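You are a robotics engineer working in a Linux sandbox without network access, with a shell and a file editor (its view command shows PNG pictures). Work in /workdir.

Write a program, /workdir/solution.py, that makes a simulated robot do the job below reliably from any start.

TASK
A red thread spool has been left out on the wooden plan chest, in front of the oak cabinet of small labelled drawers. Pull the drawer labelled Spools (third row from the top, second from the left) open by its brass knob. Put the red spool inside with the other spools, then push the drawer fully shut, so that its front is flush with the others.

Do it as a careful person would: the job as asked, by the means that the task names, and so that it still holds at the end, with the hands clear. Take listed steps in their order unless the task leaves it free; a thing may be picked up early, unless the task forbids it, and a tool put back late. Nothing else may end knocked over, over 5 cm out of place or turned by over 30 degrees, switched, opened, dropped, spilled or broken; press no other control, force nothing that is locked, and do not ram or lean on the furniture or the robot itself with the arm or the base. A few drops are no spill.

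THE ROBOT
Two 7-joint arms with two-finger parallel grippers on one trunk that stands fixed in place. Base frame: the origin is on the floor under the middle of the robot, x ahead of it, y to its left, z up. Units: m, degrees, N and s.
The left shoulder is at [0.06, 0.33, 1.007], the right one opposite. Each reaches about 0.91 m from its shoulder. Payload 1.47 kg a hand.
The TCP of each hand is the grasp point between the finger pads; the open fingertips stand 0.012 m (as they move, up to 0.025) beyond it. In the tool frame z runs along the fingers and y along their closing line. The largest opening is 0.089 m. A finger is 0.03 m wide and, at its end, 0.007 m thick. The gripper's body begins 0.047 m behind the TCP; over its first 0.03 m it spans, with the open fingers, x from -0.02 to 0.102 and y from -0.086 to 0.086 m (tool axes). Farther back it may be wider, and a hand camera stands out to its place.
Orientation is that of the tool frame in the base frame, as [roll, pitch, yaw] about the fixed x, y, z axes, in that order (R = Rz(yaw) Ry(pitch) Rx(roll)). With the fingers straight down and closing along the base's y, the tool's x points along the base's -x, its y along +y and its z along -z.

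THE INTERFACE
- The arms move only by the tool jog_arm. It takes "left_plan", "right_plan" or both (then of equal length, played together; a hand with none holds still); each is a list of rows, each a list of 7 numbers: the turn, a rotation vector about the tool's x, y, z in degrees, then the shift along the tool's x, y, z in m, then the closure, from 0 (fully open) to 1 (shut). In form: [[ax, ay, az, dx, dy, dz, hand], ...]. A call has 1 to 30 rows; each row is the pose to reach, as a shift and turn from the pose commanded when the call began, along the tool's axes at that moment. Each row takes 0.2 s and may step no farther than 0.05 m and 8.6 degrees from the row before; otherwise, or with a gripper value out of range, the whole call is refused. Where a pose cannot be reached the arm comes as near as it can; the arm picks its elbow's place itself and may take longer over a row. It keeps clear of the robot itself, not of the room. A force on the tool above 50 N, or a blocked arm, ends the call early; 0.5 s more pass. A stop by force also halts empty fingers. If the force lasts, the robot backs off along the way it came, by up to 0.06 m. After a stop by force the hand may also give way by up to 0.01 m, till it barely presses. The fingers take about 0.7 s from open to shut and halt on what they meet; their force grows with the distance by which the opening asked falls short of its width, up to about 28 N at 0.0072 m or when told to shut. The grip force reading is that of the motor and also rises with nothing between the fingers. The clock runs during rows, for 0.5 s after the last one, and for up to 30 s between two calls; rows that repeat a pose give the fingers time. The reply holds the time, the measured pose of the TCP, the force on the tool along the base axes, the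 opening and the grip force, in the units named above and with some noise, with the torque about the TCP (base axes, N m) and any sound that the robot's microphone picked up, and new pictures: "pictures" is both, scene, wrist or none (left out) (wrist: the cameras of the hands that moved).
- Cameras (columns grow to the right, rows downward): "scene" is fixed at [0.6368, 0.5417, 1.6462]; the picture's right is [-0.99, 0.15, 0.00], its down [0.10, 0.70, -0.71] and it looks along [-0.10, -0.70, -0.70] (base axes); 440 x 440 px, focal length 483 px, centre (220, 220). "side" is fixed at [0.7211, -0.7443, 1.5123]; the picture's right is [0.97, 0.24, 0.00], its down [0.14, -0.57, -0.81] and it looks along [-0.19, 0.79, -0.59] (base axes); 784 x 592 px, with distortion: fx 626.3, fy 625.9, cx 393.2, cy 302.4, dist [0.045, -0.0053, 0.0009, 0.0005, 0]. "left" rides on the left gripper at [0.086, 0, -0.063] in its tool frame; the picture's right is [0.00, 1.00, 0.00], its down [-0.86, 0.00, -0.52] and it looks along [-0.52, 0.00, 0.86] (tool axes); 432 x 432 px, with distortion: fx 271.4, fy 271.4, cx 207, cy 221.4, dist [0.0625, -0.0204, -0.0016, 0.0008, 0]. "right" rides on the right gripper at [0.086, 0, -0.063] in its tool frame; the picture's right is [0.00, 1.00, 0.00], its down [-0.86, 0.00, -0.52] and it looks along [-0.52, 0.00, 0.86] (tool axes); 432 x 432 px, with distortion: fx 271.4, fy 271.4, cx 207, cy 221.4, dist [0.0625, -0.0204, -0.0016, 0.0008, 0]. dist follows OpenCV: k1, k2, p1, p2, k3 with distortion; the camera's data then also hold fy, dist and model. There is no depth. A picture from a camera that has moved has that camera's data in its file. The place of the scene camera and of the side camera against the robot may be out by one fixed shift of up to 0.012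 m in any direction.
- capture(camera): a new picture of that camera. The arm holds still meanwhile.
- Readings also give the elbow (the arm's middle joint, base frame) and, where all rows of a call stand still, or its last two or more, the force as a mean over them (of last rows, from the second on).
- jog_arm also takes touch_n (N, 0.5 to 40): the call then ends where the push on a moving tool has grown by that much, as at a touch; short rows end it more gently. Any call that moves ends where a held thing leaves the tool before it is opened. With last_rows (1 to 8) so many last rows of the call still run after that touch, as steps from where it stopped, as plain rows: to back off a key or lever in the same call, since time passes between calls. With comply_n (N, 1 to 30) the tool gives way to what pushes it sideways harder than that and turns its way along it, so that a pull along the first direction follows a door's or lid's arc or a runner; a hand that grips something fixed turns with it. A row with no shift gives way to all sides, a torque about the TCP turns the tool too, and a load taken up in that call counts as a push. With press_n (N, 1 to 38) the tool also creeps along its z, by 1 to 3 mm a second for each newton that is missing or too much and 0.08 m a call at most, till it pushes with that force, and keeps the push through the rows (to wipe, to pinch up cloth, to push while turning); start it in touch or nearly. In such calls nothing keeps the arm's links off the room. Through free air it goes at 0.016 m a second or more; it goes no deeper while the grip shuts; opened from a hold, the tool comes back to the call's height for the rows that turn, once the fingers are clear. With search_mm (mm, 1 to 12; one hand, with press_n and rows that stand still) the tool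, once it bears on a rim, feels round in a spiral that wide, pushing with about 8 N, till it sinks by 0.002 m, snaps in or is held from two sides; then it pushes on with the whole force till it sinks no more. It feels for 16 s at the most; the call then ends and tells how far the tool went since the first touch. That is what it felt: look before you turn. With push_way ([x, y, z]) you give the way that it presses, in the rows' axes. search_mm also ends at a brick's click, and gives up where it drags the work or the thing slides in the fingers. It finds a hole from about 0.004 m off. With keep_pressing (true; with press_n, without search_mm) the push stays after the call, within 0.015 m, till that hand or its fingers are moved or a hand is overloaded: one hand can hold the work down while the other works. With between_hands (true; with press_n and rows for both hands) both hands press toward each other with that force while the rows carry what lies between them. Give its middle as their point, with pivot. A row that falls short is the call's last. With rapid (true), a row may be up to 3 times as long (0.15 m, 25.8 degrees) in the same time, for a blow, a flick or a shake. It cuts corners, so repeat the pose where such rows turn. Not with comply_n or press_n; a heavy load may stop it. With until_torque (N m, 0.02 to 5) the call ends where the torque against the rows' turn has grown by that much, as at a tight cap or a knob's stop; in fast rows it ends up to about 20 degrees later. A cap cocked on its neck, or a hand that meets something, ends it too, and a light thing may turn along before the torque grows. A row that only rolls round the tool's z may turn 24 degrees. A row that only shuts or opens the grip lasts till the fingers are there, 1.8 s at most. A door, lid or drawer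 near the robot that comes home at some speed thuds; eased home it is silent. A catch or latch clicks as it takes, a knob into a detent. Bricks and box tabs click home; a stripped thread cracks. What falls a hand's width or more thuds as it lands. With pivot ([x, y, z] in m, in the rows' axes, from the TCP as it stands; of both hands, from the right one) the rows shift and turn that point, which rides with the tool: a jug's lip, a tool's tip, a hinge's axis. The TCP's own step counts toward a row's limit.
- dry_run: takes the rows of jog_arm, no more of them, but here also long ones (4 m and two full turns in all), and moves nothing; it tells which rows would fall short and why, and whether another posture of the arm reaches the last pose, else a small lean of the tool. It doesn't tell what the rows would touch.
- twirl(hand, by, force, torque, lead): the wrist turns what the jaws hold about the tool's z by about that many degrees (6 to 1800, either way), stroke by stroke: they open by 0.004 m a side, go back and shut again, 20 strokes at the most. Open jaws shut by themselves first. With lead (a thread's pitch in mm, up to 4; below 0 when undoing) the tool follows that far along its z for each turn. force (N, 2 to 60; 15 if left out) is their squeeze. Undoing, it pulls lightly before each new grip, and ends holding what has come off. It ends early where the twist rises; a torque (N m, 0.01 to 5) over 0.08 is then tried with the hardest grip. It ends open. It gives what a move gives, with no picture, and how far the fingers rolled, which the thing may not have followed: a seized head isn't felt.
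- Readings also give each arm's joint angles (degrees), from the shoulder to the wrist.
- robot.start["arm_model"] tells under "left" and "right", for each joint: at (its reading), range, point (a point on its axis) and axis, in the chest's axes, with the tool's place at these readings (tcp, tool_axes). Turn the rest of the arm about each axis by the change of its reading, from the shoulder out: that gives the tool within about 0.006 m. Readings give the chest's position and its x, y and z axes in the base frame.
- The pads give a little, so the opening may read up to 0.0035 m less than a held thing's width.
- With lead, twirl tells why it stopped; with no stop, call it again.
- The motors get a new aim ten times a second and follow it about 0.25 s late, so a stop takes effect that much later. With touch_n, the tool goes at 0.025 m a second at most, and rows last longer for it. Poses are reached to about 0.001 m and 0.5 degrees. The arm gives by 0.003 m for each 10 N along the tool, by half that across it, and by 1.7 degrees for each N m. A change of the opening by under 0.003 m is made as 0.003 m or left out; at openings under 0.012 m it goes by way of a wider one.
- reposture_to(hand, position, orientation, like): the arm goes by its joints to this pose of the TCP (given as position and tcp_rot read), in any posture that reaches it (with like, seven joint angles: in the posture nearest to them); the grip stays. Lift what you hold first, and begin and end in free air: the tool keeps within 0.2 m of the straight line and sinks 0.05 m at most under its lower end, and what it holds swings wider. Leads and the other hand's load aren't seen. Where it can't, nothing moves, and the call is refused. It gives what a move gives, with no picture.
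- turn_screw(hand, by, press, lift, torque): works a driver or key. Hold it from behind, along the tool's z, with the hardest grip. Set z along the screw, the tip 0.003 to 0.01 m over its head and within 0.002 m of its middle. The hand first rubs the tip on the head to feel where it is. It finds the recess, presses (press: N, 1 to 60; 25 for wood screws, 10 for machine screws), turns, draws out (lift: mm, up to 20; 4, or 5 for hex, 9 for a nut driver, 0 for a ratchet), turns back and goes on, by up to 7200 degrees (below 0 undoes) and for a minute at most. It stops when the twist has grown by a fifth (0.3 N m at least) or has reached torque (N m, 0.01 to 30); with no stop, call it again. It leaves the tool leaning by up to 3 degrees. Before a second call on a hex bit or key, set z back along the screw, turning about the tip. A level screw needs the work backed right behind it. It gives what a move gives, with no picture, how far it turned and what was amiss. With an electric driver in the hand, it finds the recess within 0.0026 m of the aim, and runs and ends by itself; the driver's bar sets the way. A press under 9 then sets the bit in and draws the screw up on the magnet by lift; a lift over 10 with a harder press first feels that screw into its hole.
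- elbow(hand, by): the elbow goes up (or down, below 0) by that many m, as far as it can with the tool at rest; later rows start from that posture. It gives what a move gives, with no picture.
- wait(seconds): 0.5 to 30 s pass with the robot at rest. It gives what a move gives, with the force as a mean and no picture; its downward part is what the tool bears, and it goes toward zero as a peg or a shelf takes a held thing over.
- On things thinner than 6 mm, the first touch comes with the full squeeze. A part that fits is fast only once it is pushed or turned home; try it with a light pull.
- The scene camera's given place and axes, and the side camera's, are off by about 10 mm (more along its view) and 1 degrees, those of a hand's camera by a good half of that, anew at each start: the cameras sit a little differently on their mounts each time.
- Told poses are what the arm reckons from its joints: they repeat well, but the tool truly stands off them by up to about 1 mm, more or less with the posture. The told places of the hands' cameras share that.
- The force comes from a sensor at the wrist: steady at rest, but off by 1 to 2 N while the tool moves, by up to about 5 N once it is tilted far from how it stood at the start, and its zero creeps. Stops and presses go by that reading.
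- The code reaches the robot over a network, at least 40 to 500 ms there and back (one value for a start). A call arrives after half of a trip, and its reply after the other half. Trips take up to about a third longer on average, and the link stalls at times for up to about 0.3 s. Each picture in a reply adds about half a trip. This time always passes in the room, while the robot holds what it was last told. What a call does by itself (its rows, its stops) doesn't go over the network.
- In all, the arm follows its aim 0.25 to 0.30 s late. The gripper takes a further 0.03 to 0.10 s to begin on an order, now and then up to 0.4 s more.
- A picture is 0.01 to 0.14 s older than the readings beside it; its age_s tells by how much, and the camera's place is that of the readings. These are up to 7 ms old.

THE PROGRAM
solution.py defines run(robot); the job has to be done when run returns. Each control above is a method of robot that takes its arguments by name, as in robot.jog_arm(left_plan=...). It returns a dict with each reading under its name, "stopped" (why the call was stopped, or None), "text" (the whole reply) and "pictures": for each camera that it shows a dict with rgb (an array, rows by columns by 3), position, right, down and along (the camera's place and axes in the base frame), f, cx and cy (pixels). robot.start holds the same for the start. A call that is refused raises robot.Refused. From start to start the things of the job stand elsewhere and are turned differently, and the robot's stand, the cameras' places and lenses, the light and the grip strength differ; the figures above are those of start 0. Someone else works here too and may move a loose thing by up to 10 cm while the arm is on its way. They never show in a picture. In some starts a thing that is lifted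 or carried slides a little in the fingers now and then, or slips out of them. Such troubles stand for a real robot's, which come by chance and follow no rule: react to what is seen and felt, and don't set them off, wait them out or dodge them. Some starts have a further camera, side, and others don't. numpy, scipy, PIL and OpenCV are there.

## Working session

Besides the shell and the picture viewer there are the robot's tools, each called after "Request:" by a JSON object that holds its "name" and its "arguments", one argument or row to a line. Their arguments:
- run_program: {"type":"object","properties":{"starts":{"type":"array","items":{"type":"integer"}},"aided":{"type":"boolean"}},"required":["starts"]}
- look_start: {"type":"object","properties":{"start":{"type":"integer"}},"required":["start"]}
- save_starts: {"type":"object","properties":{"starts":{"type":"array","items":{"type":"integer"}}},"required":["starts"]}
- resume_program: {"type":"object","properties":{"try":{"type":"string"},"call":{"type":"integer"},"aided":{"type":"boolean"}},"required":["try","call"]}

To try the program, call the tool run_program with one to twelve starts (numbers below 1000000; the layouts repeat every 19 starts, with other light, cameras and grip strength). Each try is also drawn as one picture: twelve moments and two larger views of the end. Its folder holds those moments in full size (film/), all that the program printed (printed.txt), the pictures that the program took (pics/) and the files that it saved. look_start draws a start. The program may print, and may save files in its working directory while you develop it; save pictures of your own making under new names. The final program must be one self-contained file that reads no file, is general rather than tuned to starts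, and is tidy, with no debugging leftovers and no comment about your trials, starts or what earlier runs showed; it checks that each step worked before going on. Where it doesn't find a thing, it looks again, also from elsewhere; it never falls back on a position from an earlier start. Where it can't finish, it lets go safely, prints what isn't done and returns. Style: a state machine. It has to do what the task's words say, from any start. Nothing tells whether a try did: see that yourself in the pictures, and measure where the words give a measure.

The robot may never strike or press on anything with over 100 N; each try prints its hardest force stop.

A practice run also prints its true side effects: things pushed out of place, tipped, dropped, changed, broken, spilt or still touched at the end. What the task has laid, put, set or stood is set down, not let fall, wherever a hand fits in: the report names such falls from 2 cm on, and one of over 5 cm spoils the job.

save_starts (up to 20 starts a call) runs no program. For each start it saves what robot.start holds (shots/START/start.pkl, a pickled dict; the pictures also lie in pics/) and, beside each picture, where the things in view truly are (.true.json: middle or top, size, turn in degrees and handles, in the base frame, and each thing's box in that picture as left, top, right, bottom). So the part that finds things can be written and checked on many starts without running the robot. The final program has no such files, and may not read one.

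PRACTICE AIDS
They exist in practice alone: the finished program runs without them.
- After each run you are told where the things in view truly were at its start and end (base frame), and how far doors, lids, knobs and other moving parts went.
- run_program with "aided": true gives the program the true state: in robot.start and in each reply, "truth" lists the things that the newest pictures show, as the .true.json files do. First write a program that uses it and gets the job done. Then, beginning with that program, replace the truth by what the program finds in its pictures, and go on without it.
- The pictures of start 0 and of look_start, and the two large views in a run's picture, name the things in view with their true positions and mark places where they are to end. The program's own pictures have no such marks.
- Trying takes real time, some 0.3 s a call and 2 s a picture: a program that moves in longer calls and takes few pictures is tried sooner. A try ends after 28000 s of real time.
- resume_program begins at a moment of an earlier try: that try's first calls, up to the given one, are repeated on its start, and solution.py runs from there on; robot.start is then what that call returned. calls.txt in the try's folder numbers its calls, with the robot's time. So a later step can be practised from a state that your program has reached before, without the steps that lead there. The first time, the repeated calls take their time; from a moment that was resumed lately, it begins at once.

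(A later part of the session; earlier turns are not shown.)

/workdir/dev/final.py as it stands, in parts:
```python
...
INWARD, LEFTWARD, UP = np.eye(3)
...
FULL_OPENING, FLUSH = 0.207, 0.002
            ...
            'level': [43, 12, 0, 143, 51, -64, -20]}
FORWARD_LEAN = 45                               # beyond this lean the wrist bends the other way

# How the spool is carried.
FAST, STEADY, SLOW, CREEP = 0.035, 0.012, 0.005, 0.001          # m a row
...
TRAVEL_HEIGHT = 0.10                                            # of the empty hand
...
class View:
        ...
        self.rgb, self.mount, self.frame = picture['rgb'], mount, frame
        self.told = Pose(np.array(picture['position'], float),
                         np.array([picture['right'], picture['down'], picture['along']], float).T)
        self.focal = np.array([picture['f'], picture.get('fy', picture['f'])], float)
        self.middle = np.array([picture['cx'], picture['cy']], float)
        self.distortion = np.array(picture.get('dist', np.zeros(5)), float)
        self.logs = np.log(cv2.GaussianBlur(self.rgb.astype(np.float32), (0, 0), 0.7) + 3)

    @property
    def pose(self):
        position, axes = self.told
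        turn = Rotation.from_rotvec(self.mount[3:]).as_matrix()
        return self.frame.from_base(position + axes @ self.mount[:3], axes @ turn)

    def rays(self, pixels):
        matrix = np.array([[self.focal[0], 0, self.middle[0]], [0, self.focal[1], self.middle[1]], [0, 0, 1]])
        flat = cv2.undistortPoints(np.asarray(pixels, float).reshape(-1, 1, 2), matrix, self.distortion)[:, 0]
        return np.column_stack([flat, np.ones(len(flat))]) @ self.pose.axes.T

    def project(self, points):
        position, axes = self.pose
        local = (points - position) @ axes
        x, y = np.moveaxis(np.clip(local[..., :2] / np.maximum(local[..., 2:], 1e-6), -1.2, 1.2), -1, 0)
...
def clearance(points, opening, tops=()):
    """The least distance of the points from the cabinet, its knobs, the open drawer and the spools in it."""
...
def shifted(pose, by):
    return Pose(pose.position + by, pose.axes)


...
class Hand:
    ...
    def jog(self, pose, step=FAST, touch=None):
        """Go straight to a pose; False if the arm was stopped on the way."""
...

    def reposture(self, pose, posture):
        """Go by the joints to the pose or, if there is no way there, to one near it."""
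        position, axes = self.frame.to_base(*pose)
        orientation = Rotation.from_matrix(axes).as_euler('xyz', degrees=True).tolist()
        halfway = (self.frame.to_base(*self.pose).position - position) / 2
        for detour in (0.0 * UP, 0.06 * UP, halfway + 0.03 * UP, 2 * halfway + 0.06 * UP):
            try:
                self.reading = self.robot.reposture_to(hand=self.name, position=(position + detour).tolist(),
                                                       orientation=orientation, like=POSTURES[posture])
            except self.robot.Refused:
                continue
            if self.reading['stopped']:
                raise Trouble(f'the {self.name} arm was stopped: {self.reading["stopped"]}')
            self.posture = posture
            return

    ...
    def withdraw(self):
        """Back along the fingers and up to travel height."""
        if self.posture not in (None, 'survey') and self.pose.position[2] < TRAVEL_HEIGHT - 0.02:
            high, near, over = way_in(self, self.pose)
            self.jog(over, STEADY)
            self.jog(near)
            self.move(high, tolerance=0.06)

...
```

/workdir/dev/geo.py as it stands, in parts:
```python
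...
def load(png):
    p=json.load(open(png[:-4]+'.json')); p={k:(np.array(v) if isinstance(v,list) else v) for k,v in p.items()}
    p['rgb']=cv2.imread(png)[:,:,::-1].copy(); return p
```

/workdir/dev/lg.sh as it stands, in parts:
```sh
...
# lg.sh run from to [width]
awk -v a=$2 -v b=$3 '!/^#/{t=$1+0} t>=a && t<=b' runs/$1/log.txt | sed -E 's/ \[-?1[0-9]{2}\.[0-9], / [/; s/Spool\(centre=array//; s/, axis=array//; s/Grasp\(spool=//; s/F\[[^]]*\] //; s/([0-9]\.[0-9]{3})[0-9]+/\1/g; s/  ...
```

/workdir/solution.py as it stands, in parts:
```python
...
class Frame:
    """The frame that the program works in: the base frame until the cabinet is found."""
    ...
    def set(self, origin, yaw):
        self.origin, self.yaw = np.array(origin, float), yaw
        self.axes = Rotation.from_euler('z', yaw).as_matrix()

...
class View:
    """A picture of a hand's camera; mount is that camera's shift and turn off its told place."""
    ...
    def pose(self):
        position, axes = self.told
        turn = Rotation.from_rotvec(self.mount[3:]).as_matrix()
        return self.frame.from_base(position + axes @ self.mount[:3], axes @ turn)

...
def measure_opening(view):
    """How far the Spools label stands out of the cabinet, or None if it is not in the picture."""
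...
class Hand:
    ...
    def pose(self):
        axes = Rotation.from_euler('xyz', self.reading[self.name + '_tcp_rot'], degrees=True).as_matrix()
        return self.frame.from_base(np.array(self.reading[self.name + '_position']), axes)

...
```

Request:
{"name": "run_program", "arguments": {
  "starts": [417],
  "aided": true
}}

```text
start 417: the program ran to its end; ended at 144 s after 75 calls; force stops 0; side effects: none; picture: runs/020_start417/film.png
truly, at the start (base frame, m): spools drawer middle [0.933, 0.173, 0.897], slid to 0.0 (shut 0.0, open 0.21); thread spool middle [0.719, -0.15, 0.758], turned 0.0 degrees
truly, at the end (base frame, m): spools drawer middle [0.933, 0.173, 0.897], slid to 0.0 (shut 0.0, open 0.21); thread spool middle [0.92, 0.139, 0.893], turned -49.0 degrees; bunch of keys middle [0.659, 0.33, 0.743], turned 30.0 degrees; chalk drawer middle [0.933, 0.173, 1.012], slid to 0.0 (shut 0.0, open 0.21); slides drawer middle [0.933, 0.173, 1.127], slid to 0.0 (shut 0.0, open 0.21); bulbs drawer middle [0.933, 0.018, 1.012], slid to 0.0 (shut 0.0, open 0.21); stamps drawer middle [0.933, 0.327, 1.012], slid to 0.0 (shut 0.0, open 0.21); keys drawer middle [0.933, 0.018, 1.127], slid to 0.0 (shut 0.0, open 0.21); coins drawer middle [0.933, 0.327, 1.127], slid to 0.0 (shut 0.0, open 0.21); clips drawer middle [0.933, 0.018, 0.897], slid to 0.0 (shut 0.0, open 0.21); corks drawer middle [0.933, 0.327, 0.897], slid to 0.0 (shut 0.0, open 0.21); pebbles drawer middle [0.933, 0.173, 0.782], slid to 0.0 (shut 0.0, open 0.21); bag with stamps middle [0.63, -0.42, 0.74], its own corners [[0.559, -0.489, 0.74], [0.708, -0.481, 0.74], [0.701, -0.351, 0.74], [0.552, -0.359, 0.74]], 100% lying open
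truly, parts that move: spools drawer slides from 0 (shut) to 210 (open) mm: 0 at the start, 0 to 206.6 on the way, 0 at the end; chalk drawer slides from 0 (shut) to 210 (open) mm: 0 at the start, 0 to 0 on the way, 0 at the end; corks drawer slides from 0 (shut) to 210 (open) mm: 0 at the start, 0 to 0 on the way, 0 at the end; stamps drawer slides from 0 (shut) to 210 (open) mm: 0 at the start, 0 to 0 on the way, 0 at the end; clips drawer slides from 0 (shut) to 210 (open) mm: 0 at the start, 0 to 0 on the way, 0 at the end; bulbs drawer slides from 0 (shut) to 210 (open) mm: 0 at the start, 0 to 0 on the way, 0 at the end; pebbles drawer slides from 0 (shut) to 210 (open) mm: 0 at the start, 0 to 0 on the way, 0 at the end; slides drawer slides from 0 (shut) to 210 (open) mm: 0 at the start, 0 to 0 on the way, 0 at the end
l took [-0.105 -0.322 -0.185] up az -36 lean 30 (0.004, 0.03)
Done: the red spool is in the Spools drawer, and the drawer is shut.
```

```bash
cd /workdir; cp dev/final.py solution.py; grep -n "^#" runs/020_start417/log.txt | grep -v "seen\|tops\|red \|face_dr\|lower\|above" | sed -E 's/Spool\(centre=array//; s/, axis=array//; s/Grasp\(spool=//; s/ +/ /g' | cut -c1-150 | tr '\n' ';' | cut -c1-5000
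```

```text
1:# survey;4:# drawer 0.0;7:# drawer 0.0;8:# calibrate;13:# drawer 0.0;15:# drawer 0.0;16:# cab [0.8242 0.1718 0.9429] 0.02;17:# [[-0.0002, 0.0012, -0.001, -0.0047, 0.0037, 0.0102], [-0.0031, -0.0049, 0.009, 0.0012, -0.0048, 0.007]];18:# open_drawer;21:# drawer 0.0;22:# opening 8.766177225097427e-05;30:# open_drawer;34:# drawer 0.2066;35:# opening 0.20637537062790984;36:# inspect_drawer;40:# drawer 0.2066;43:# drawer 0.2066;46:# drawer 0.2066;48:# search_table;51:# drawer 0.2066;53:# choose_grasp;55:# pick_up ([-0.1056, -0.3196, -0.185 ])([0., 0., 1.])), azimuth=-35.97741991393157, lean=30, width=0.028, fit=Fit(depth=0.004, play=0.03));59:# drawer 0.2066;62:# drawer 0.2066;64:# take;67:# carry;81:# check_drawer;84:# drawer 0.2066;86:# shut_drawer;92:# drawer 0.2066;93:# opening 0.20649433633864986;99:# shut_drawer;103:# drawer 0.0;104:# opening -2.5071703453144467e-05;
```

```bash
cd /workdir; cat > dev/op417.py <<'E'
import glob,json,numpy as np
from PIL import Image
from solution import *
F=Frame(); F.set([0.8242,0.1718,0.9429],math.radians(0.02)); M=np.array([[-0.0002, 0.0012, -0.001, -0.0047, 0.0037, 0.0102], [-0.0031, -0.0049, 0.009, 0.0012, -0.0048, 0.007]])
for f in sorted(glob.glob('runs/016_start417/pics/*.png')):
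    j=json.load(open(f[:-4]+'.json')); j['rgb']=np.array(Image.open(f).convert('RGB'))
    if 'left' not in f and 'right' not in f: continue
    v=View(j,M[int('right' in f)],F); o=measure_opening(v)
    print(f[-13:-4],j.get('time_s'),v.pose.position.round(2),None if o is None else round(o,4),end=' | ')
E
PYTHONPATH=$PYTHONPATH:. python3 dev/op417.py
```

```text
/000_left None [-0.56  0.01  0.35] -0.0006 | 000_right None [-0.53 -0.25  0.32] None | 003_right None [-0.5  -0.4   0.23] None | /007_left None [-0.51  0.06  0.24] 0.001 | /013_left None [-0.41  0.    0.2 ] -0.0002 | /016_left None [-0.2   0.    0.11] 0.0005 | /018_left None [-0.2   0.    0.11] 0.0006 | /033_left None [-0.41  0.    0.2 ] 0.2065 | /038_left None [-0.14 -0.01  0.19] None | /040_left None [-0.13 -0.04  0.19] None | /042_left None [-0.12 -0.01  0.19] None | 046_right None [-0.29 -0.35  0.2 ] None | /053_left None [-0.17 -0.27  0.02] None | /055_left None [-0.1  -0.33 -0.03] None | 066_right None [-0.14 -0.37  0.01] None | 069_right None [-0.05 -0.36 -0.04] None | /090_left None [-0.32 -0.12  0.2 ] None | /095_left None [-0.21 -0.19  0.02] None | /097_left None [-0.14 -0.23 -0.03] None | /112_left None [-0.14 -0.01  0.19] None | /114_left None [-0.13 -0.04  0.19] None | /116_left None [-0.11 -0.01  0.19] None | /121_left None [-0.3 -0.   0.2] 0.2064 | 125_right None [-0.29 -0.35  0.19] None | /132_left None [-0.41  0.    0.2 ] 0.207 | /143_left None [-0.2   0.    0.11] 0.0004 | 152_right None [-0.18 -0.12  0.19] None | /159_left None [-0.18 -0.05 -0.01] None | /161_left None [-0.08 -0.03 -0.04] None | /183_left None [-0.2  0.   0.1] 0.0008 | /196_left None [-0.41  0.    0.19] 0.2065 | /200_left None [-0.14 -0.01  0.19] None | /202_left None [-0.13 -0.04  0.19] None | /204_left None [-0.12 -0.01  0.19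] None | /206_left None [-0.32 -0.12  0.2 ] None | 212_right None [-0.17 -0.27  0.  ] None | 214_right None [-0.13 -0.2  -0.05] None | /231_left None [-0.32 -0.12  0.2 ] None | /235_left None [-0.23 -0.22  0.01] None | /237_left None [-0.14 -0.23 -0.03] None | /255_left None [-0.14 -0.01  0.19] None | /261_left None [-0.4  0.   0.2] 0.2104 | /271_left None [-0.2   0.    0.11] -0.0003 | 
```

View /workdir/runs/016_start417/film.png

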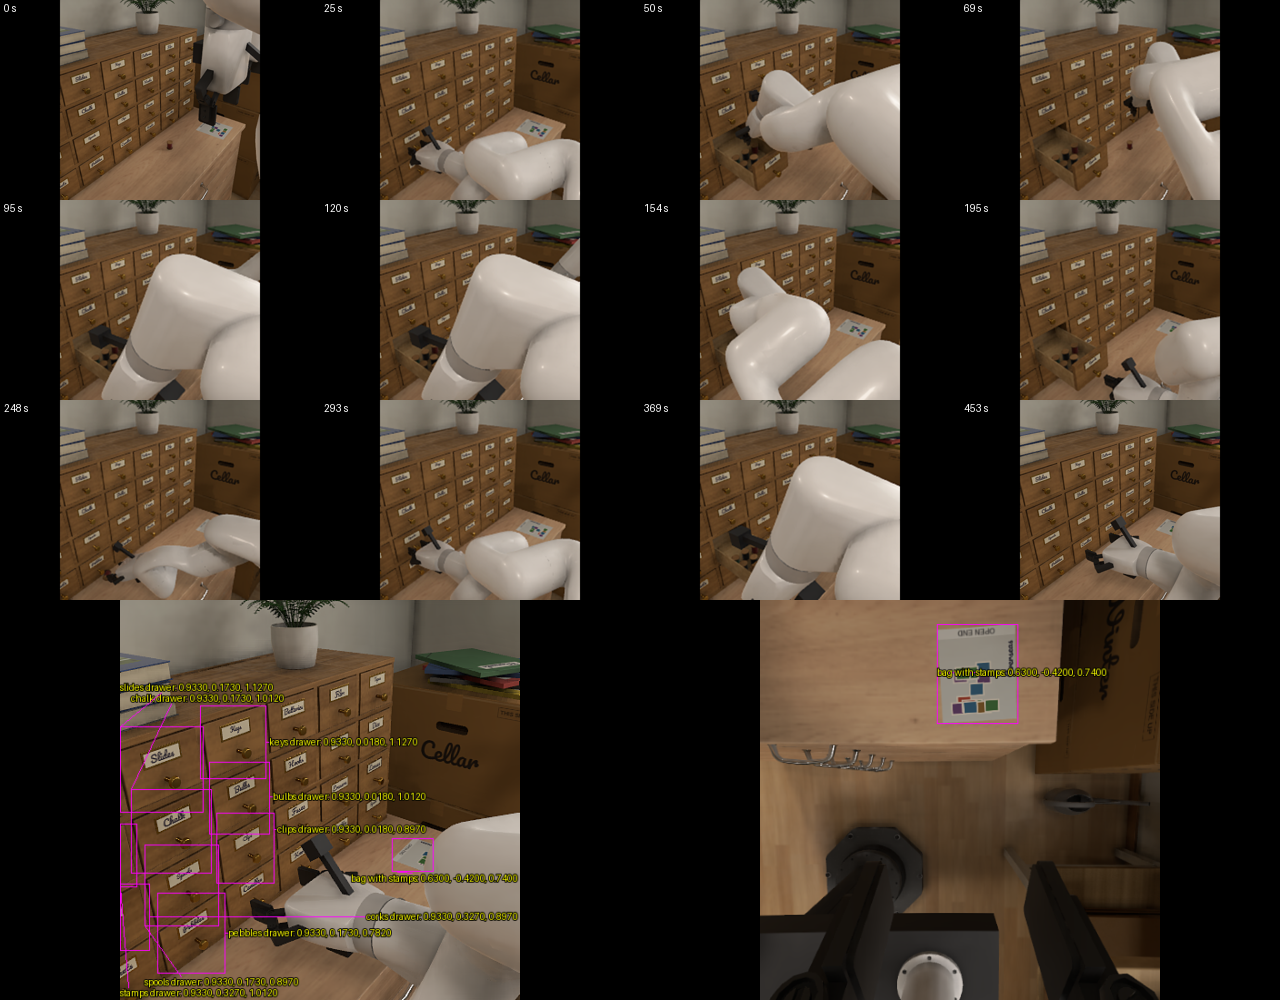

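```bash
cd /workdir; awk 'NR>160{printf "%s:%s%s ", $1,$2,substr($4,1,1)}' runs/016_start417/calls.txt; cat > dev/probe3.py <<'E'
def run(robot):
    r = robot.start
    for h in ('left', 'right'):
        print(h, r[h + '_position'], r[h + '_tcp_rot'], r[h + '_wrist_force'], r[h + '_finger_gap'], r[h + '_joint angles'], r[h + '_elbow'])
E
cp dev/probe3.py solution.py
```

```text
161:312.5c 162:315.6r 163:316.6j 164:318.5j 165:318.6c 166:320.0j 167:320.1c 168:321.9j 169:322.0c 170:324.4j 171:324.5c 172:328.6j 173:331.9j 174:333.3j 175:335.4j 176:335.5c 177:338.3j 178:338.4c 179:342.4j 180:344.1j 181:345.3j 182:349.8j 183:351.0j 184:355.3j 185:357.5j 186:359.0j 187:360.7j 188:362.1j 189:364.2j 190:368.1r 191:369.1j 192:372.0j 193:372.1c 194:375.5j 195:377.1j 196:379.2j 197:379.3c 198:381.8j 199:381.9c 200:385.8j 201:387.4j 202:388.7j 203:390.4j 204:394.8j 205:397.7j 206:399.5j 207:402.6j 208:406.8j 209:408.2j 210:411.1j 211:413.0j 212:414.2j 213:415.9j 214:418.8j 215:418.9c 216:421.3r 217:422.4j 218:425.4r 219:426.4j 220:427.5j 221:427.6c 222:429.6j 223:431.4j 224:438.1j 225:442.1j 226:446.1j 227:447.8j 228:449.9j 229:451.3j 230:451.5c 231:453.2j 
```

Request:
{"name": "resume_program", "arguments": {
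  "try": "016_start417",
  "call": 204
}}

```text
start 417: the program ran to its end; ended at 395 s after 0 calls; force stops 0; side effects: spool is still touched; picture: runs/021_start417/film.png
truly, at the start (base frame, m): spools drawer middle [0.933, 0.173, 0.897], slid to 0.0 (shut 0.0, open 0.21); thread spool middle [0.719, -0.15, 0.758], turned 0.0 degrees
truly, at the end (base frame, m): spools drawer middle [0.727, 0.173, 0.897], slid to 0.2061 (shut 0.0, open 0.21); thread spool middle [0.704, 0.022, 0.972], turned 57.0 degrees; spools drawer box top [0.724, 0.173, 0.875], turned -90.0 degrees; thread spool middle [0.759, 0.213, 0.893], turned 0.0 degrees; bulbs drawer middle [0.933, 0.018, 1.012], slid to 0.0 (shut 0.0, open 0.21); clips drawer middle [0.933, 0.018, 0.897], slid to 0.0 (shut 0.0, open 0.21); keys drawer middle [0.933, 0.018, 1.127], slid to 0.0 (shut 0.0, open 0.21); chalk drawer middle [0.933, 0.173, 1.012], slid to 0.0 (shut 0.0, open 0.21); hooks drawer middle [0.933, -0.138, 1.012], slid to 0.0 (shut 0.0, open 0.21); fuses drawer middle [0.933, -0.138, 0.897], slid to 0.0 (shut 0.0, open 0.21); slides drawer middle [0.933, 0.173, 1.127], slid to 0.0 (shut 0.0, open 0.21); candles drawer middle [0.933, 0.018, 0.782], slid to 0.0 (shut 0.0, open 0.21); batteries drawer middle [0.933, -0.138, 1.127], slid to 0.0 (shut 0.0, open 0.21); pebbles drawer middle [0.933, 0.173, 0.782], slid to -0.0 (shut 0.0, open 0.21); knobs drawer middle [0.933, -0.138, 0.782], slid to 0.0 (shut 0.0, open 0.21); top plan chest drawer middle [0.755, -0.06, 0.636], slid to 0.0 (shut 0.0, open 0.513)
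truly, parts that move: spools drawer slides from 0 (shut) to 210 (open) mm: 0 at the start, 0 to 206.7 on the way, 206.1 at the end; chalk drawer slides from 0 (shut) to 210 (open) mm: 0 at the start, 0 to 0 on the way, 0 at the end; corks drawer slides from 0 (shut) to 210 (open) mm: 0 at the start, 0 to 0 on the way, 0 at the end; stamps drawer slides from 0 (shut) to 210 (open) mm: 0 at the start, 0 to 0 on the way, 0 at the end; clips drawer slides from 0 (shut) to 210 (open) mm: 0 at the start, 0 to 0 on the way, 0 at the end; bulbs drawer slides from 0 (shut) to 210 (open) mm: 0 at the start, 0 to 0 on the way, 0 at the end; pebbles drawer slides from 0 (shut) to 210 (open) mm: 0 at the start, 0 to 0 on the way, -0 at the end; slides drawer slides from 0 (shut) to 210 (open) mm: 0 at the start, 0 to 0 on the way, 0 at the end
left [0.6977, 0.0252, 0.9905] [-179.7, -29.7, -30.9] [0.1, -0.8, -0.1] 0.0282 [-20.8, 44.3, 64.2, 86.1, -52.1, 47.2, 22.5] [0.2832, 0.364, 1.201]
right [0.4001, -0.3799, 1.1179] [180.0, -24.8, 0.1] [0.2, 0.1, 0.3] 0.0576 [-18.4, -45.9, 4.6, 138.2, 10.5, 63.7, -17.2] [-0.1039, -0.2708, 1.249]
```

Request:
{"name": "resume_program", "arguments": {
  "try": "016_start417",
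  "call": 212
}}

```text
start 417: the program ran to its end; ended at 414 s after 0 calls; force stops 0; side effects: none; picture: runs/022_start417/film.png
truly, at the start (base frame, m): spools drawer middle [0.933, 0.173, 0.897], slid to 0.0 (shut 0.0, open 0.21); thread spool middle [0.719, -0.15, 0.758], turned 0.0 degrees
truly, at the end (base frame, m): spools drawer middle [0.727, 0.173, 0.897], slid to 0.2061 (shut 0.0, open 0.21); thread spool middle [0.711, 0.136, 0.888], turned 5.0 degrees; spools drawer box top [0.724, 0.173, 0.875], turned -90.0 degrees; thread spool middle [0.667, 0.13, 0.893], turned 62.0 degrees; thread spool middle [0.668, 0.173, 0.893], turned 83.0 degrees; thread spool middle [0.713, 0.173, 0.893], turned 67.0 degrees; thread spool middle [0.671, 0.214, 0.893], turned -127.0 degrees; thread spool middle [0.715, 0.216, 0.893], turned 117.0 degrees; thread spool middle [0.761, 0.129, 0.893], turned -173.0 degrees; thread spool middle [0.759, 0.172, 0.893], turned -162.0 degrees; thread spool middle [0.759, 0.213, 0.893], turned 0.0 degrees; chalk drawer middle [0.933, 0.173, 1.012], slid to 0.0 (shut 0.0, open 0.21); slides drawer middle [0.933, 0.173, 1.127], slid to 0.0 (shut 0.0, open 0.21); bulbs drawer middle [0.933, 0.018, 1.012], slid to 0.0 (shut 0.0, open 0.21); keys drawer middle [0.933, 0.018, 1.127], slid to 0.0 (shut 0.0, open 0.21); clips drawer middle [0.933, 0.018, 0.897], slid to 0.0 (shut 0.0, open 0.21)
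truly, parts that move: spools drawer slides from 0 (shut) to 210 (open) mm: 0 at the start, 0 to 206.1 on the way, 206.1 at the end; bulbs drawer slides from 0 (shut) to 210 (open) mm: 0 at the start, 0 to 0 on the way, 0 at the end; clips drawer slides from 0 (shut) to 210 (open) mm: 0 at the start, 0 to 0 on the way, 0 at the end; keys drawer slides from 0 (shut) to 210 (open) mm: 0 at the start, 0 to 0 on the way, 0 at the end; chalk drawer slides from 0 (shut) to 210 (open) mm: 0 at the start, 0 to 0 on the way, 0 at the end; hooks drawer slides from 0 (shut) to 210 (open) mm: 0 at the start, 0 to 0 on the way, 0 at the end; slides drawer slides from 0 (shut) to 210 (open) mm: 0 at the start, 0 to 0 on the way, 0 at the end; pebbles drawer slides from 0 (shut) to 210 (open) mm: -0 at the start, -0 to -0 on the way, -0 at the end
left [0.6697, 0.1419, 1.0301] [179.7, -30.0, -65.0] [0.5, -0.8, -0.2] 0.0339 [-47.1, 52.8, 86.1, 89.7, -38.5, 60.3, -28.8] [0.2592, 0.467, 1.181]
right [0.4002, -0.3798, 1.118] [180.0, -24.8, 0.1] [0.3, 0.1, -0.1] 0.0576 [-18.3, -45.9, 4.6, 138.2, 10.5, 63.7, -17.2] [-0.1039, -0.2708, 1.249]
```

Request:
{"name": "resume_program", "arguments": {
  "try": "016_start417",
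  "call": 216
}}

```text
start 417: the program ran to its end; ended at 421 s after 0 calls; force stops 0; side effects: none; picture: runs/023_start417/film.png
truly, at the start (base frame, m): spools drawer middle [0.933, 0.173, 0.897], slid to 0.0 (shut 0.0, open 0.21); thread spool middle [0.719, -0.15, 0.758], turned 0.0 degrees
truly, at the end (base frame, m): spools drawer middle [0.726, 0.173, 0.897], slid to 0.2067 (shut 0.0, open 0.21); thread spool middle [0.71, 0.136, 0.888], turned 5.0 degrees; spools drawer box top [0.723, 0.173, 0.875], turned -90.0 degrees; thread spool middle [0.667, 0.173, 0.893], turned 83.0 degrees; thread spool middle [0.667, 0.13, 0.893], turned 62.0 degrees; thread spool middle [0.67, 0.214, 0.893], turned -127.0 degrees; thread spool middle [0.712, 0.173, 0.893], turned 67.0 degrees; thread spool middle [0.714, 0.216, 0.893], turned 117.0 degrees; thread spool middle [0.758, 0.172, 0.893], turned -162.0 degrees; thread spool middle [0.759, 0.213, 0.893], turned 0.0 degrees; thread spool middle [0.76, 0.129, 0.893], turned -173.0 degrees; bunch of keys middle [0.659, 0.33, 0.743], turned 30.0 degrees; slides drawer middle [0.933, 0.173, 1.127], slid to 0.0 (shut 0.0, open 0.21); chalk drawer middle [0.933, 0.173, 1.012], slid to 0.0 (shut 0.0, open 0.21); bag with stamps middle [0.63, -0.42, 0.74], its own corners [[0.559, -0.489, 0.74], [0.708, -0.481, 0.74], [0.701, -0.351, 0.74], [0.552, -0.359, 0.74]], 100% lying open
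truly, parts that move: spools drawer slides from 0 (shut) to 210 (open) mm: 0 at the start, 0 to 206.7 on the way, 206.7 at the end; chalk drawer slides from 0 (shut) to 210 (open) mm: 0 at the start, 0 to 0 on the way, 0 at the end; slides drawer slides from 0 (shut) to 210 (open) mm: 0 at the start, 0 to 0 on the way, 0 at the end; bulbs drawer slides from 0 (shut) to 210 (open) mm: 0 at the start, 0 to 0 on the way, 0 at the end; keys drawer slides from 0 (shut) to 210 (open) mm: 0 at the start, 0 to 0 on the way, 0 at the end; clips drawer slides from 0 (shut) to 210 (open) mm: 0 at the start, 0 to 0 on the way, 0 at the end; stamps drawer slides from 0 (shut) to 210 (open) mm: 0 at the start, 0 to 0 on the way, 0 at the end
left [0.5036, 0.1724, 1.0932] [180.0, -30.0, -14.8] [-0.1, -1.1, 0.0] 0.089 [10.7, -23.6, 8.6, 130.6, 1.5, 42.8, 3.9] [-0.0098, 0.335, 1.296]
right [0.4001, -0.3798, 1.1179] [180.0, -24.8, 0.1] [0.1, 0.2, 0.0] 0.0576 [-18.3, -45.9, 4.6, 138.2, 10.5, 63.7, -17.2] [-0.1039, -0.2708, 1.249]
```

Request:
{"name": "resume_program", "arguments": {
  "try": "016_start417",
  "call": 215
}}

```text
start 417: the program ran to its end; ended at 419 s after 0 calls; force stops 0; side effects: none; picture: runs/024_start417/film.png
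truly, at the start (base frame, m): spools drawer middle [0.933, 0.173, 0.897], slid to 0.0 (shut 0.0, open 0.21); thread spool middle [0.719, -0.15, 0.758], turned 0.0 degrees
truly, at the end (base frame, m): spools drawer middle [0.727, 0.173, 0.897], slid to 0.2061 (shut 0.0, open 0.21); thread spool middle [0.711, 0.136, 0.888], turned 5.0 degrees; spools drawer box top [0.724, 0.173, 0.875], turned -90.0 degrees; thread spool middle [0.668, 0.173, 0.893], turned 83.0 degrees; thread spool middle [0.667, 0.13, 0.893], turned 62.0 degrees; thread spool middle [0.671, 0.214, 0.893], turned -127.0 degrees; thread spool middle [0.713, 0.173, 0.893], turned 67.0 degrees; thread spool middle [0.715, 0.216, 0.893], turned 117.0 degrees; thread spool middle [0.759, 0.172, 0.893], turned -162.0 degrees; thread spool middle [0.759, 0.213, 0.893], turned 0.0 degrees; thread spool middle [0.761, 0.129, 0.893], turned -173.0 degrees; chalk drawer middle [0.933, 0.173, 1.012], slid to 0.0 (shut 0.0, open 0.21); slides drawer middle [0.933, 0.173, 1.127], slid to 0.0 (shut 0.0, open 0.21); bulbs drawer middle [0.933, 0.018, 1.012], slid to 0.0 (shut 0.0, open 0.21); stamps drawer middle [0.933, 0.327, 1.012], slid to 0.0 (shut 0.0, open 0.21); bunch of keys middle [0.659, 0.33, 0.743], turned 30.0 degrees
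truly, parts that move: spools drawer slides from 0 (shut) to 210 (open) mm: 0 at the start, 0 to 206.1 on the way, 206.1 at the end; chalk drawer slides from 0 (shut) to 210 (open) mm: 0 at the start, 0 to 0 on the way, 0 at the end; slides drawer slides from 0 (shut) to 210 (open) mm: 0 at the start, 0 to 0 on the way, 0 at the end; bulbs drawer slides from 0 (shut) to 210 (open) mm: 0 at the start, 0 to 0 on the way, 0 at the end; keys drawer slides from 0 (shut) to 210 (open) mm: 0 at the start, 0 to 0 on the way, 0 at the end; clips drawer slides from 0 (shut) to 210 (open) mm: 0 at the start, 0 to 0 on the way, 0 at the end; stamps drawer slides from 0 (shut) to 210 (open) mm: 0 at the start, 0 to 0 on the way, 0 at the end
left [0.6552, 0.1717, 1.0281] [179.7, -35.0, -19.8] [0.1, -0.8, 0.0] 0.089 [-60.8, 28.0, 83.0, 112.6, -45.0, 33.6, 24.2] [0.175, 0.4301, 1.2631]
right [0.4003, -0.3799, 1.1177] [-180.0, -24.8, 0.1] [-0.1, 0.2, 0.4] 0.0576 [-18.3, -45.9, 4.6, 138.2, 10.5, 63.7, -17.2] [-0.104, -0.271, 1.249]
```

```bash
cd /workdir; cp dev/final.py solution.py
```

```text
(no output)
```

```bash
cd /workdir; cp dev/probe3.py solution.py
```

```text
(no output)
```

Request:
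{"name": "resume_program", "arguments": {
  "try": "016_start417",
  "call": 217
}}

```text
start 417: the program ran to its end; ended at 422 s after 0 calls; force stops 0; side effects: none; picture: runs/025_start417/film.png
truly, at the start (base frame, m): spools drawer middle [0.933, 0.173, 0.897], slid to 0.0 (shut 0.0, open 0.21); thread spool middle [0.719, -0.15, 0.758], turned 0.0 degrees
truly, at the end (base frame, m): spools drawer middle [0.726, 0.173, 0.897], slid to 0.2067 (shut 0.0, open 0.21); thread spool middle [0.71, 0.136, 0.888], turned 5.0 degrees; spools drawer box top [0.723, 0.173, 0.875], turned -90.0 degrees; thread spool middle [0.667, 0.173, 0.893], turned 83.0 degrees; thread spool middle [0.667, 0.13, 0.893], turned 62.0 degrees; thread spool middle [0.67, 0.214, 0.893], turned -127.0 degrees; thread spool middle [0.712, 0.173, 0.893], turned 67.0 degrees; thread spool middle [0.714, 0.216, 0.893], turned 117.0 degrees; thread spool middle [0.758, 0.172, 0.893], turned -162.0 degrees; thread spool middle [0.759, 0.213, 0.893], turned 0.0 degrees; thread spool middle [0.76, 0.129, 0.893], turned -173.0 degrees; bunch of keys middle [0.659, 0.33, 0.743], turned 30.0 degrees; slides drawer middle [0.933, 0.173, 1.127], slid to 0.0 (shut 0.0, open 0.21); chalk drawer middle [0.933, 0.173, 1.012], slid to 0.0 (shut 0.0, open 0.21); bag with stamps middle [0.63, -0.42, 0.74], its own corners [[0.559, -0.489, 0.74], [0.708, -0.481, 0.74], [0.701, -0.351, 0.74], [0.552, -0.359, 0.74]], 100% lying open
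truly, parts that move: spools drawer slides from 0 (shut) to 210 (open) mm: 0 at the start, 0 to 206.7 on the way, 206.7 at the end; chalk drawer slides from 0 (shut) to 210 (open) mm: 0 at the start, 0 to 0 on the way, 0 at the end; slides drawer slides from 0 (shut) to 210 (open) mm: 0 at the start, 0 to 0 on the way, 0 at the end; bulbs drawer slides from 0 (shut) to 210 (open) mm: 0 at the start, 0 to 0 on the way, 0 at the end; keys drawer slides from 0 (shut) to 210 (open) mm: 0 at the start, 0 to 0 on the way, 0 at the end; clips drawer slides from 0 (shut) to 210 (open) mm: 0 at the start, 0 to 0 on the way, 0 at the end; stamps drawer slides from 0 (shut) to 210 (open) mm: 0 at the start, 0 to 0 on the way, 0 at the end
left [0.5045, 0.1715, 1.093] [-179.9, -30.0, -14.9] [0.1, -0.6, 0.0] 0.089 [10.6, -23.4, 8.7, 130.4, 1.4, 42.9, 4.0] [-0.0088, 0.335, 1.297]
right [0.4001, -0.3799, 1.1179] [180.0, -24.8, 0.1] [0.0, 0.1, -0.1] 0.0576 [-18.3, -45.9, 4.6, 138.2, 10.5, 63.7, -17.2] [-0.1039, -0.2708, 1.249]
```

Request:
{"name": "resume_program", "arguments": {
  "try": "016_start417",
  "call": 218
}}

```text
start 417: the program ran to its end; ended at 425 s after 0 calls; force stops 0; side effects: none; picture: runs/026_start417/film.png
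truly, at the start (base frame, m): spools drawer middle [0.933, 0.173, 0.897], slid to 0.0 (shut 0.0, open 0.21); thread spool middle [0.719, -0.15, 0.758], turned 0.0 degrees
truly, at the end (base frame, m): spools drawer middle [0.726, 0.173, 0.897], slid to 0.2067 (shut 0.0, open 0.21); thread spool middle [0.71, 0.136, 0.888], turned 5.0 degrees; spools drawer box top [0.723, 0.173, 0.875], turned -90.0 degrees; thread spool middle [0.667, 0.173, 0.893], turned 83.0 degrees; thread spool middle [0.667, 0.13, 0.893], turned 62.0 degrees; thread spool middle [0.67, 0.214, 0.893], turned -127.0 degrees; thread spool middle [0.712, 0.173, 0.893], turned 67.0 degrees; thread spool middle [0.714, 0.216, 0.893], turned 117.0 degrees; thread spool middle [0.758, 0.172, 0.893], turned -162.0 degrees; thread spool middle [0.759, 0.213, 0.893], turned 0.0 degrees; thread spool middle [0.76, 0.129, 0.893], turned -173.0 degrees; bunch of keys middle [0.659, 0.33, 0.743], turned 30.0 degrees; bag with stamps middle [0.63, -0.42, 0.74], its own corners [[0.559, -0.489, 0.74], [0.708, -0.481, 0.74], [0.701, -0.351, 0.74], [0.552, -0.359, 0.74]], 100% lying open
truly, parts that move: spools drawer slides from 0 (shut) to 210 (open) mm: 0 at the start, 0 to 206.7 on the way, 206.7 at the end; slides drawer slides from 0 (shut) to 210 (open) mm: 0 at the start, 0 to 0 on the way, 0 at the end; chalk drawer slides from 0 (shut) to 210 (open) mm: 0 at the start, 0 to 0 on the way, 0 at the end
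left [0.4664, 0.1723, 1.0432] [-179.4, -80.2, -0.5] [-0.2, -1.8, 0.2] 0.089 [40.6, -3.3, 9.7, 161.2, 55.7, -66.3, -18.1] [0.0812, 0.301, 1.302]
right [0.4002, -0.3799, 1.1179] [180.0, -24.8, 0.1] [0.0, -0.1, 0.0] 0.0576 [-18.3, -45.9, 4.6, 138.2, 10.5, 63.7, -17.2] [-0.1039, -0.2708, 1.249]
```

```bash
cd /workdir; cp dev/final.py solution.py; grep -h -B1 " repo " runs/01[45]_*/log.txt | grep -v "^--" | python3 -c "
import sys,re,collections
L=sys.stdin.read().split('\n')
C=collections.Counter()
for a,b in zip(L,L[1:]):
    if ' repo ' in b and not a.startswith('#'):
        f=lambda l:(l.split()[2],tuple(round(float(x)/0.04)*4 for x in re.search(r'\[([^\]]*)\]',l)[1].split()))
        C[(f(a),f(b))]+=1
for k,v in C.most_common(40): print(v,k)
" | head -40
```

```text
17 (('left', (-32, 0, 16)), ('left', (-36, 0, 8)))
16 (('left', (-32, 0, 16)), ('left', (-36, 0, 12)))
6 (('left', (-32, 0, 16)), ('left', (-32, 0, 16)))
5 (('right', (-44, -44, 16)), ('left', (-36, 0, 8)))
5 (('right', (44, -24, 120)), ('left', (44, 24, 120)))
4 (('right', (-48, -52, 16)), ('left', (-36, 0, 8)))
3 (('right', (-44, -56, 16)), ('left', (-36, 0, 8)))
3 (('right', (40, -24, 120)), ('left', (40, 24, 120)))
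2 (('right', (-44, -56, 16)), ('left', (-36, 0, 12)))
2 (('left', (-32, -4, 8)), ('left', (-44, 20, 16)))
2 (('right', (-48, -52, 16)), ('left', (-36, 0, 12)))
2 (('right', (-36, -20, 12)), ('right', (-48, -52, 16)))
2 (('right', (-44, -52, 16)), ('left', (-36, 0, 8)))
2 (('right', (44, -24, 120)), ('left', (40, 24, 120)))
2 (('right', (40, -24, 120)), ('left', (44, 24, 120)))
1 (('left', (-32, -4, 12)), ('left', (-44, 20, 16)))
1 (('right', (-24, -32, 8)), ('right', (-44, -56, 16)))
1 (('right', (-28, -28, 12)), ('right', (-44, -56, 16)))
1 (('right', (-44, -56, 16)), ('right', (-44, -56, 16)))
1 (('left', (-32, -4, 8)), ('left', (-32, -4, 12)))
1 (('left', (-36, -20, 12)), ('left', (-24, -12, 8)))
1 (('left', (-36, -20, 8)), ('left', (-24, -12, 8)))
1 (('left', (-36, -16, 8)), ('left', (-32, -8, 8)))
1 (('right', (-20, -28, 12)), ('right', (-28, -20, 12)))
1 (('left', (-44, -8, 12)), ('left', (-44, 20, 16)))
1 (('left', (-36, 0, 8)), ('left', (-48, 24, 16)))
1 (('left', (-44, -4, 8)), ('left', (-48, 24, 16)))
1 (('left', (-40, -8, 12)), ('left', (-32, 8, 8)))
1 (('left', (-32, -4, 8)), ('left', (-32, -4, 8)))
1 (('left', (-44, 0, 12)), ('left', (-20, -12, 12)))
1 (('right', (-28, -28, 8)), ('right', (-44, -44, 16)))
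1 (('left', (-32, 0, 12)), ('left', (-32, 0, 12)))
1 (('right', (-20, -36, 12)), ('right', (-24, -32, 12)))
1 (('right', (-44, -44, 16)), ('left', (-36, 0, 12)))
1 (('right', (-24, -24, 8)), ('right', (-28, -16, 16)))
1 (('left', (-44, -4, 12)), ('left', (-48, 24, 16)))
1 (('right', (-44, -52, 16)), ('left', (-36, 0, 12)))
1 (('right', (-48, -56, 16)), ('left', (-36, 0, 12)))
```

```bash
cd /workdir; python3 - <<'E'
s=open('dev/final.py').read()
def rep(a,b):
    global s
    assert s.count(a)==1,(a,s.count(a))
    s=s.replace(a,b)
rep("""    def reposture(self, pose, posture):
        \"\"\"Go by the joints to the pose or, if there is no way there, to one near it.\"\"\"
""","""    def reposture(self, pose, posture):
        \"\"\"Go by the joints to the pose or, if there is no way there, to one near it.\"\"\"
        if self.at_work and clearance(self.pose.position[None], FULL_OPENING) < SWING_ROOM:
            self.jog(shifted(self.pose, 0.065 * UP - 0.04 * INWARD))
""")
rep("""        if self.posture not in (None, 'survey') and self.pose.position[2] < TRAVEL_HEIGHT - 0.02:
""","""        if self.at_work and self.pose.position[2] < TRAVEL_HEIGHT - 0.02:
""")
rep("""    @property
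    def wound_up(self):
""","""    @property
    def at_work(self):
        return self.posture not in (None, 'survey')

    @property
    def wound_up(self):
""")
rep("""FORWARD_LEAN = 45                               # beyond this lean the wrist bends the other way
""","""FORWARD_LEAN = 45                               # beyond this lean the wrist bends the other way
SWING_ROOM = 0.12                               # what the TCP needs around it to move by the joints
""")
open('dev/final.py','w').write(s)
E
awk 'length>120' dev/final.py; cat dev/final.py dev/logh.py > solution.py; python3 -c "import ast;ast.parse(open('solution.py').read())"
```

```text
(no output)
```

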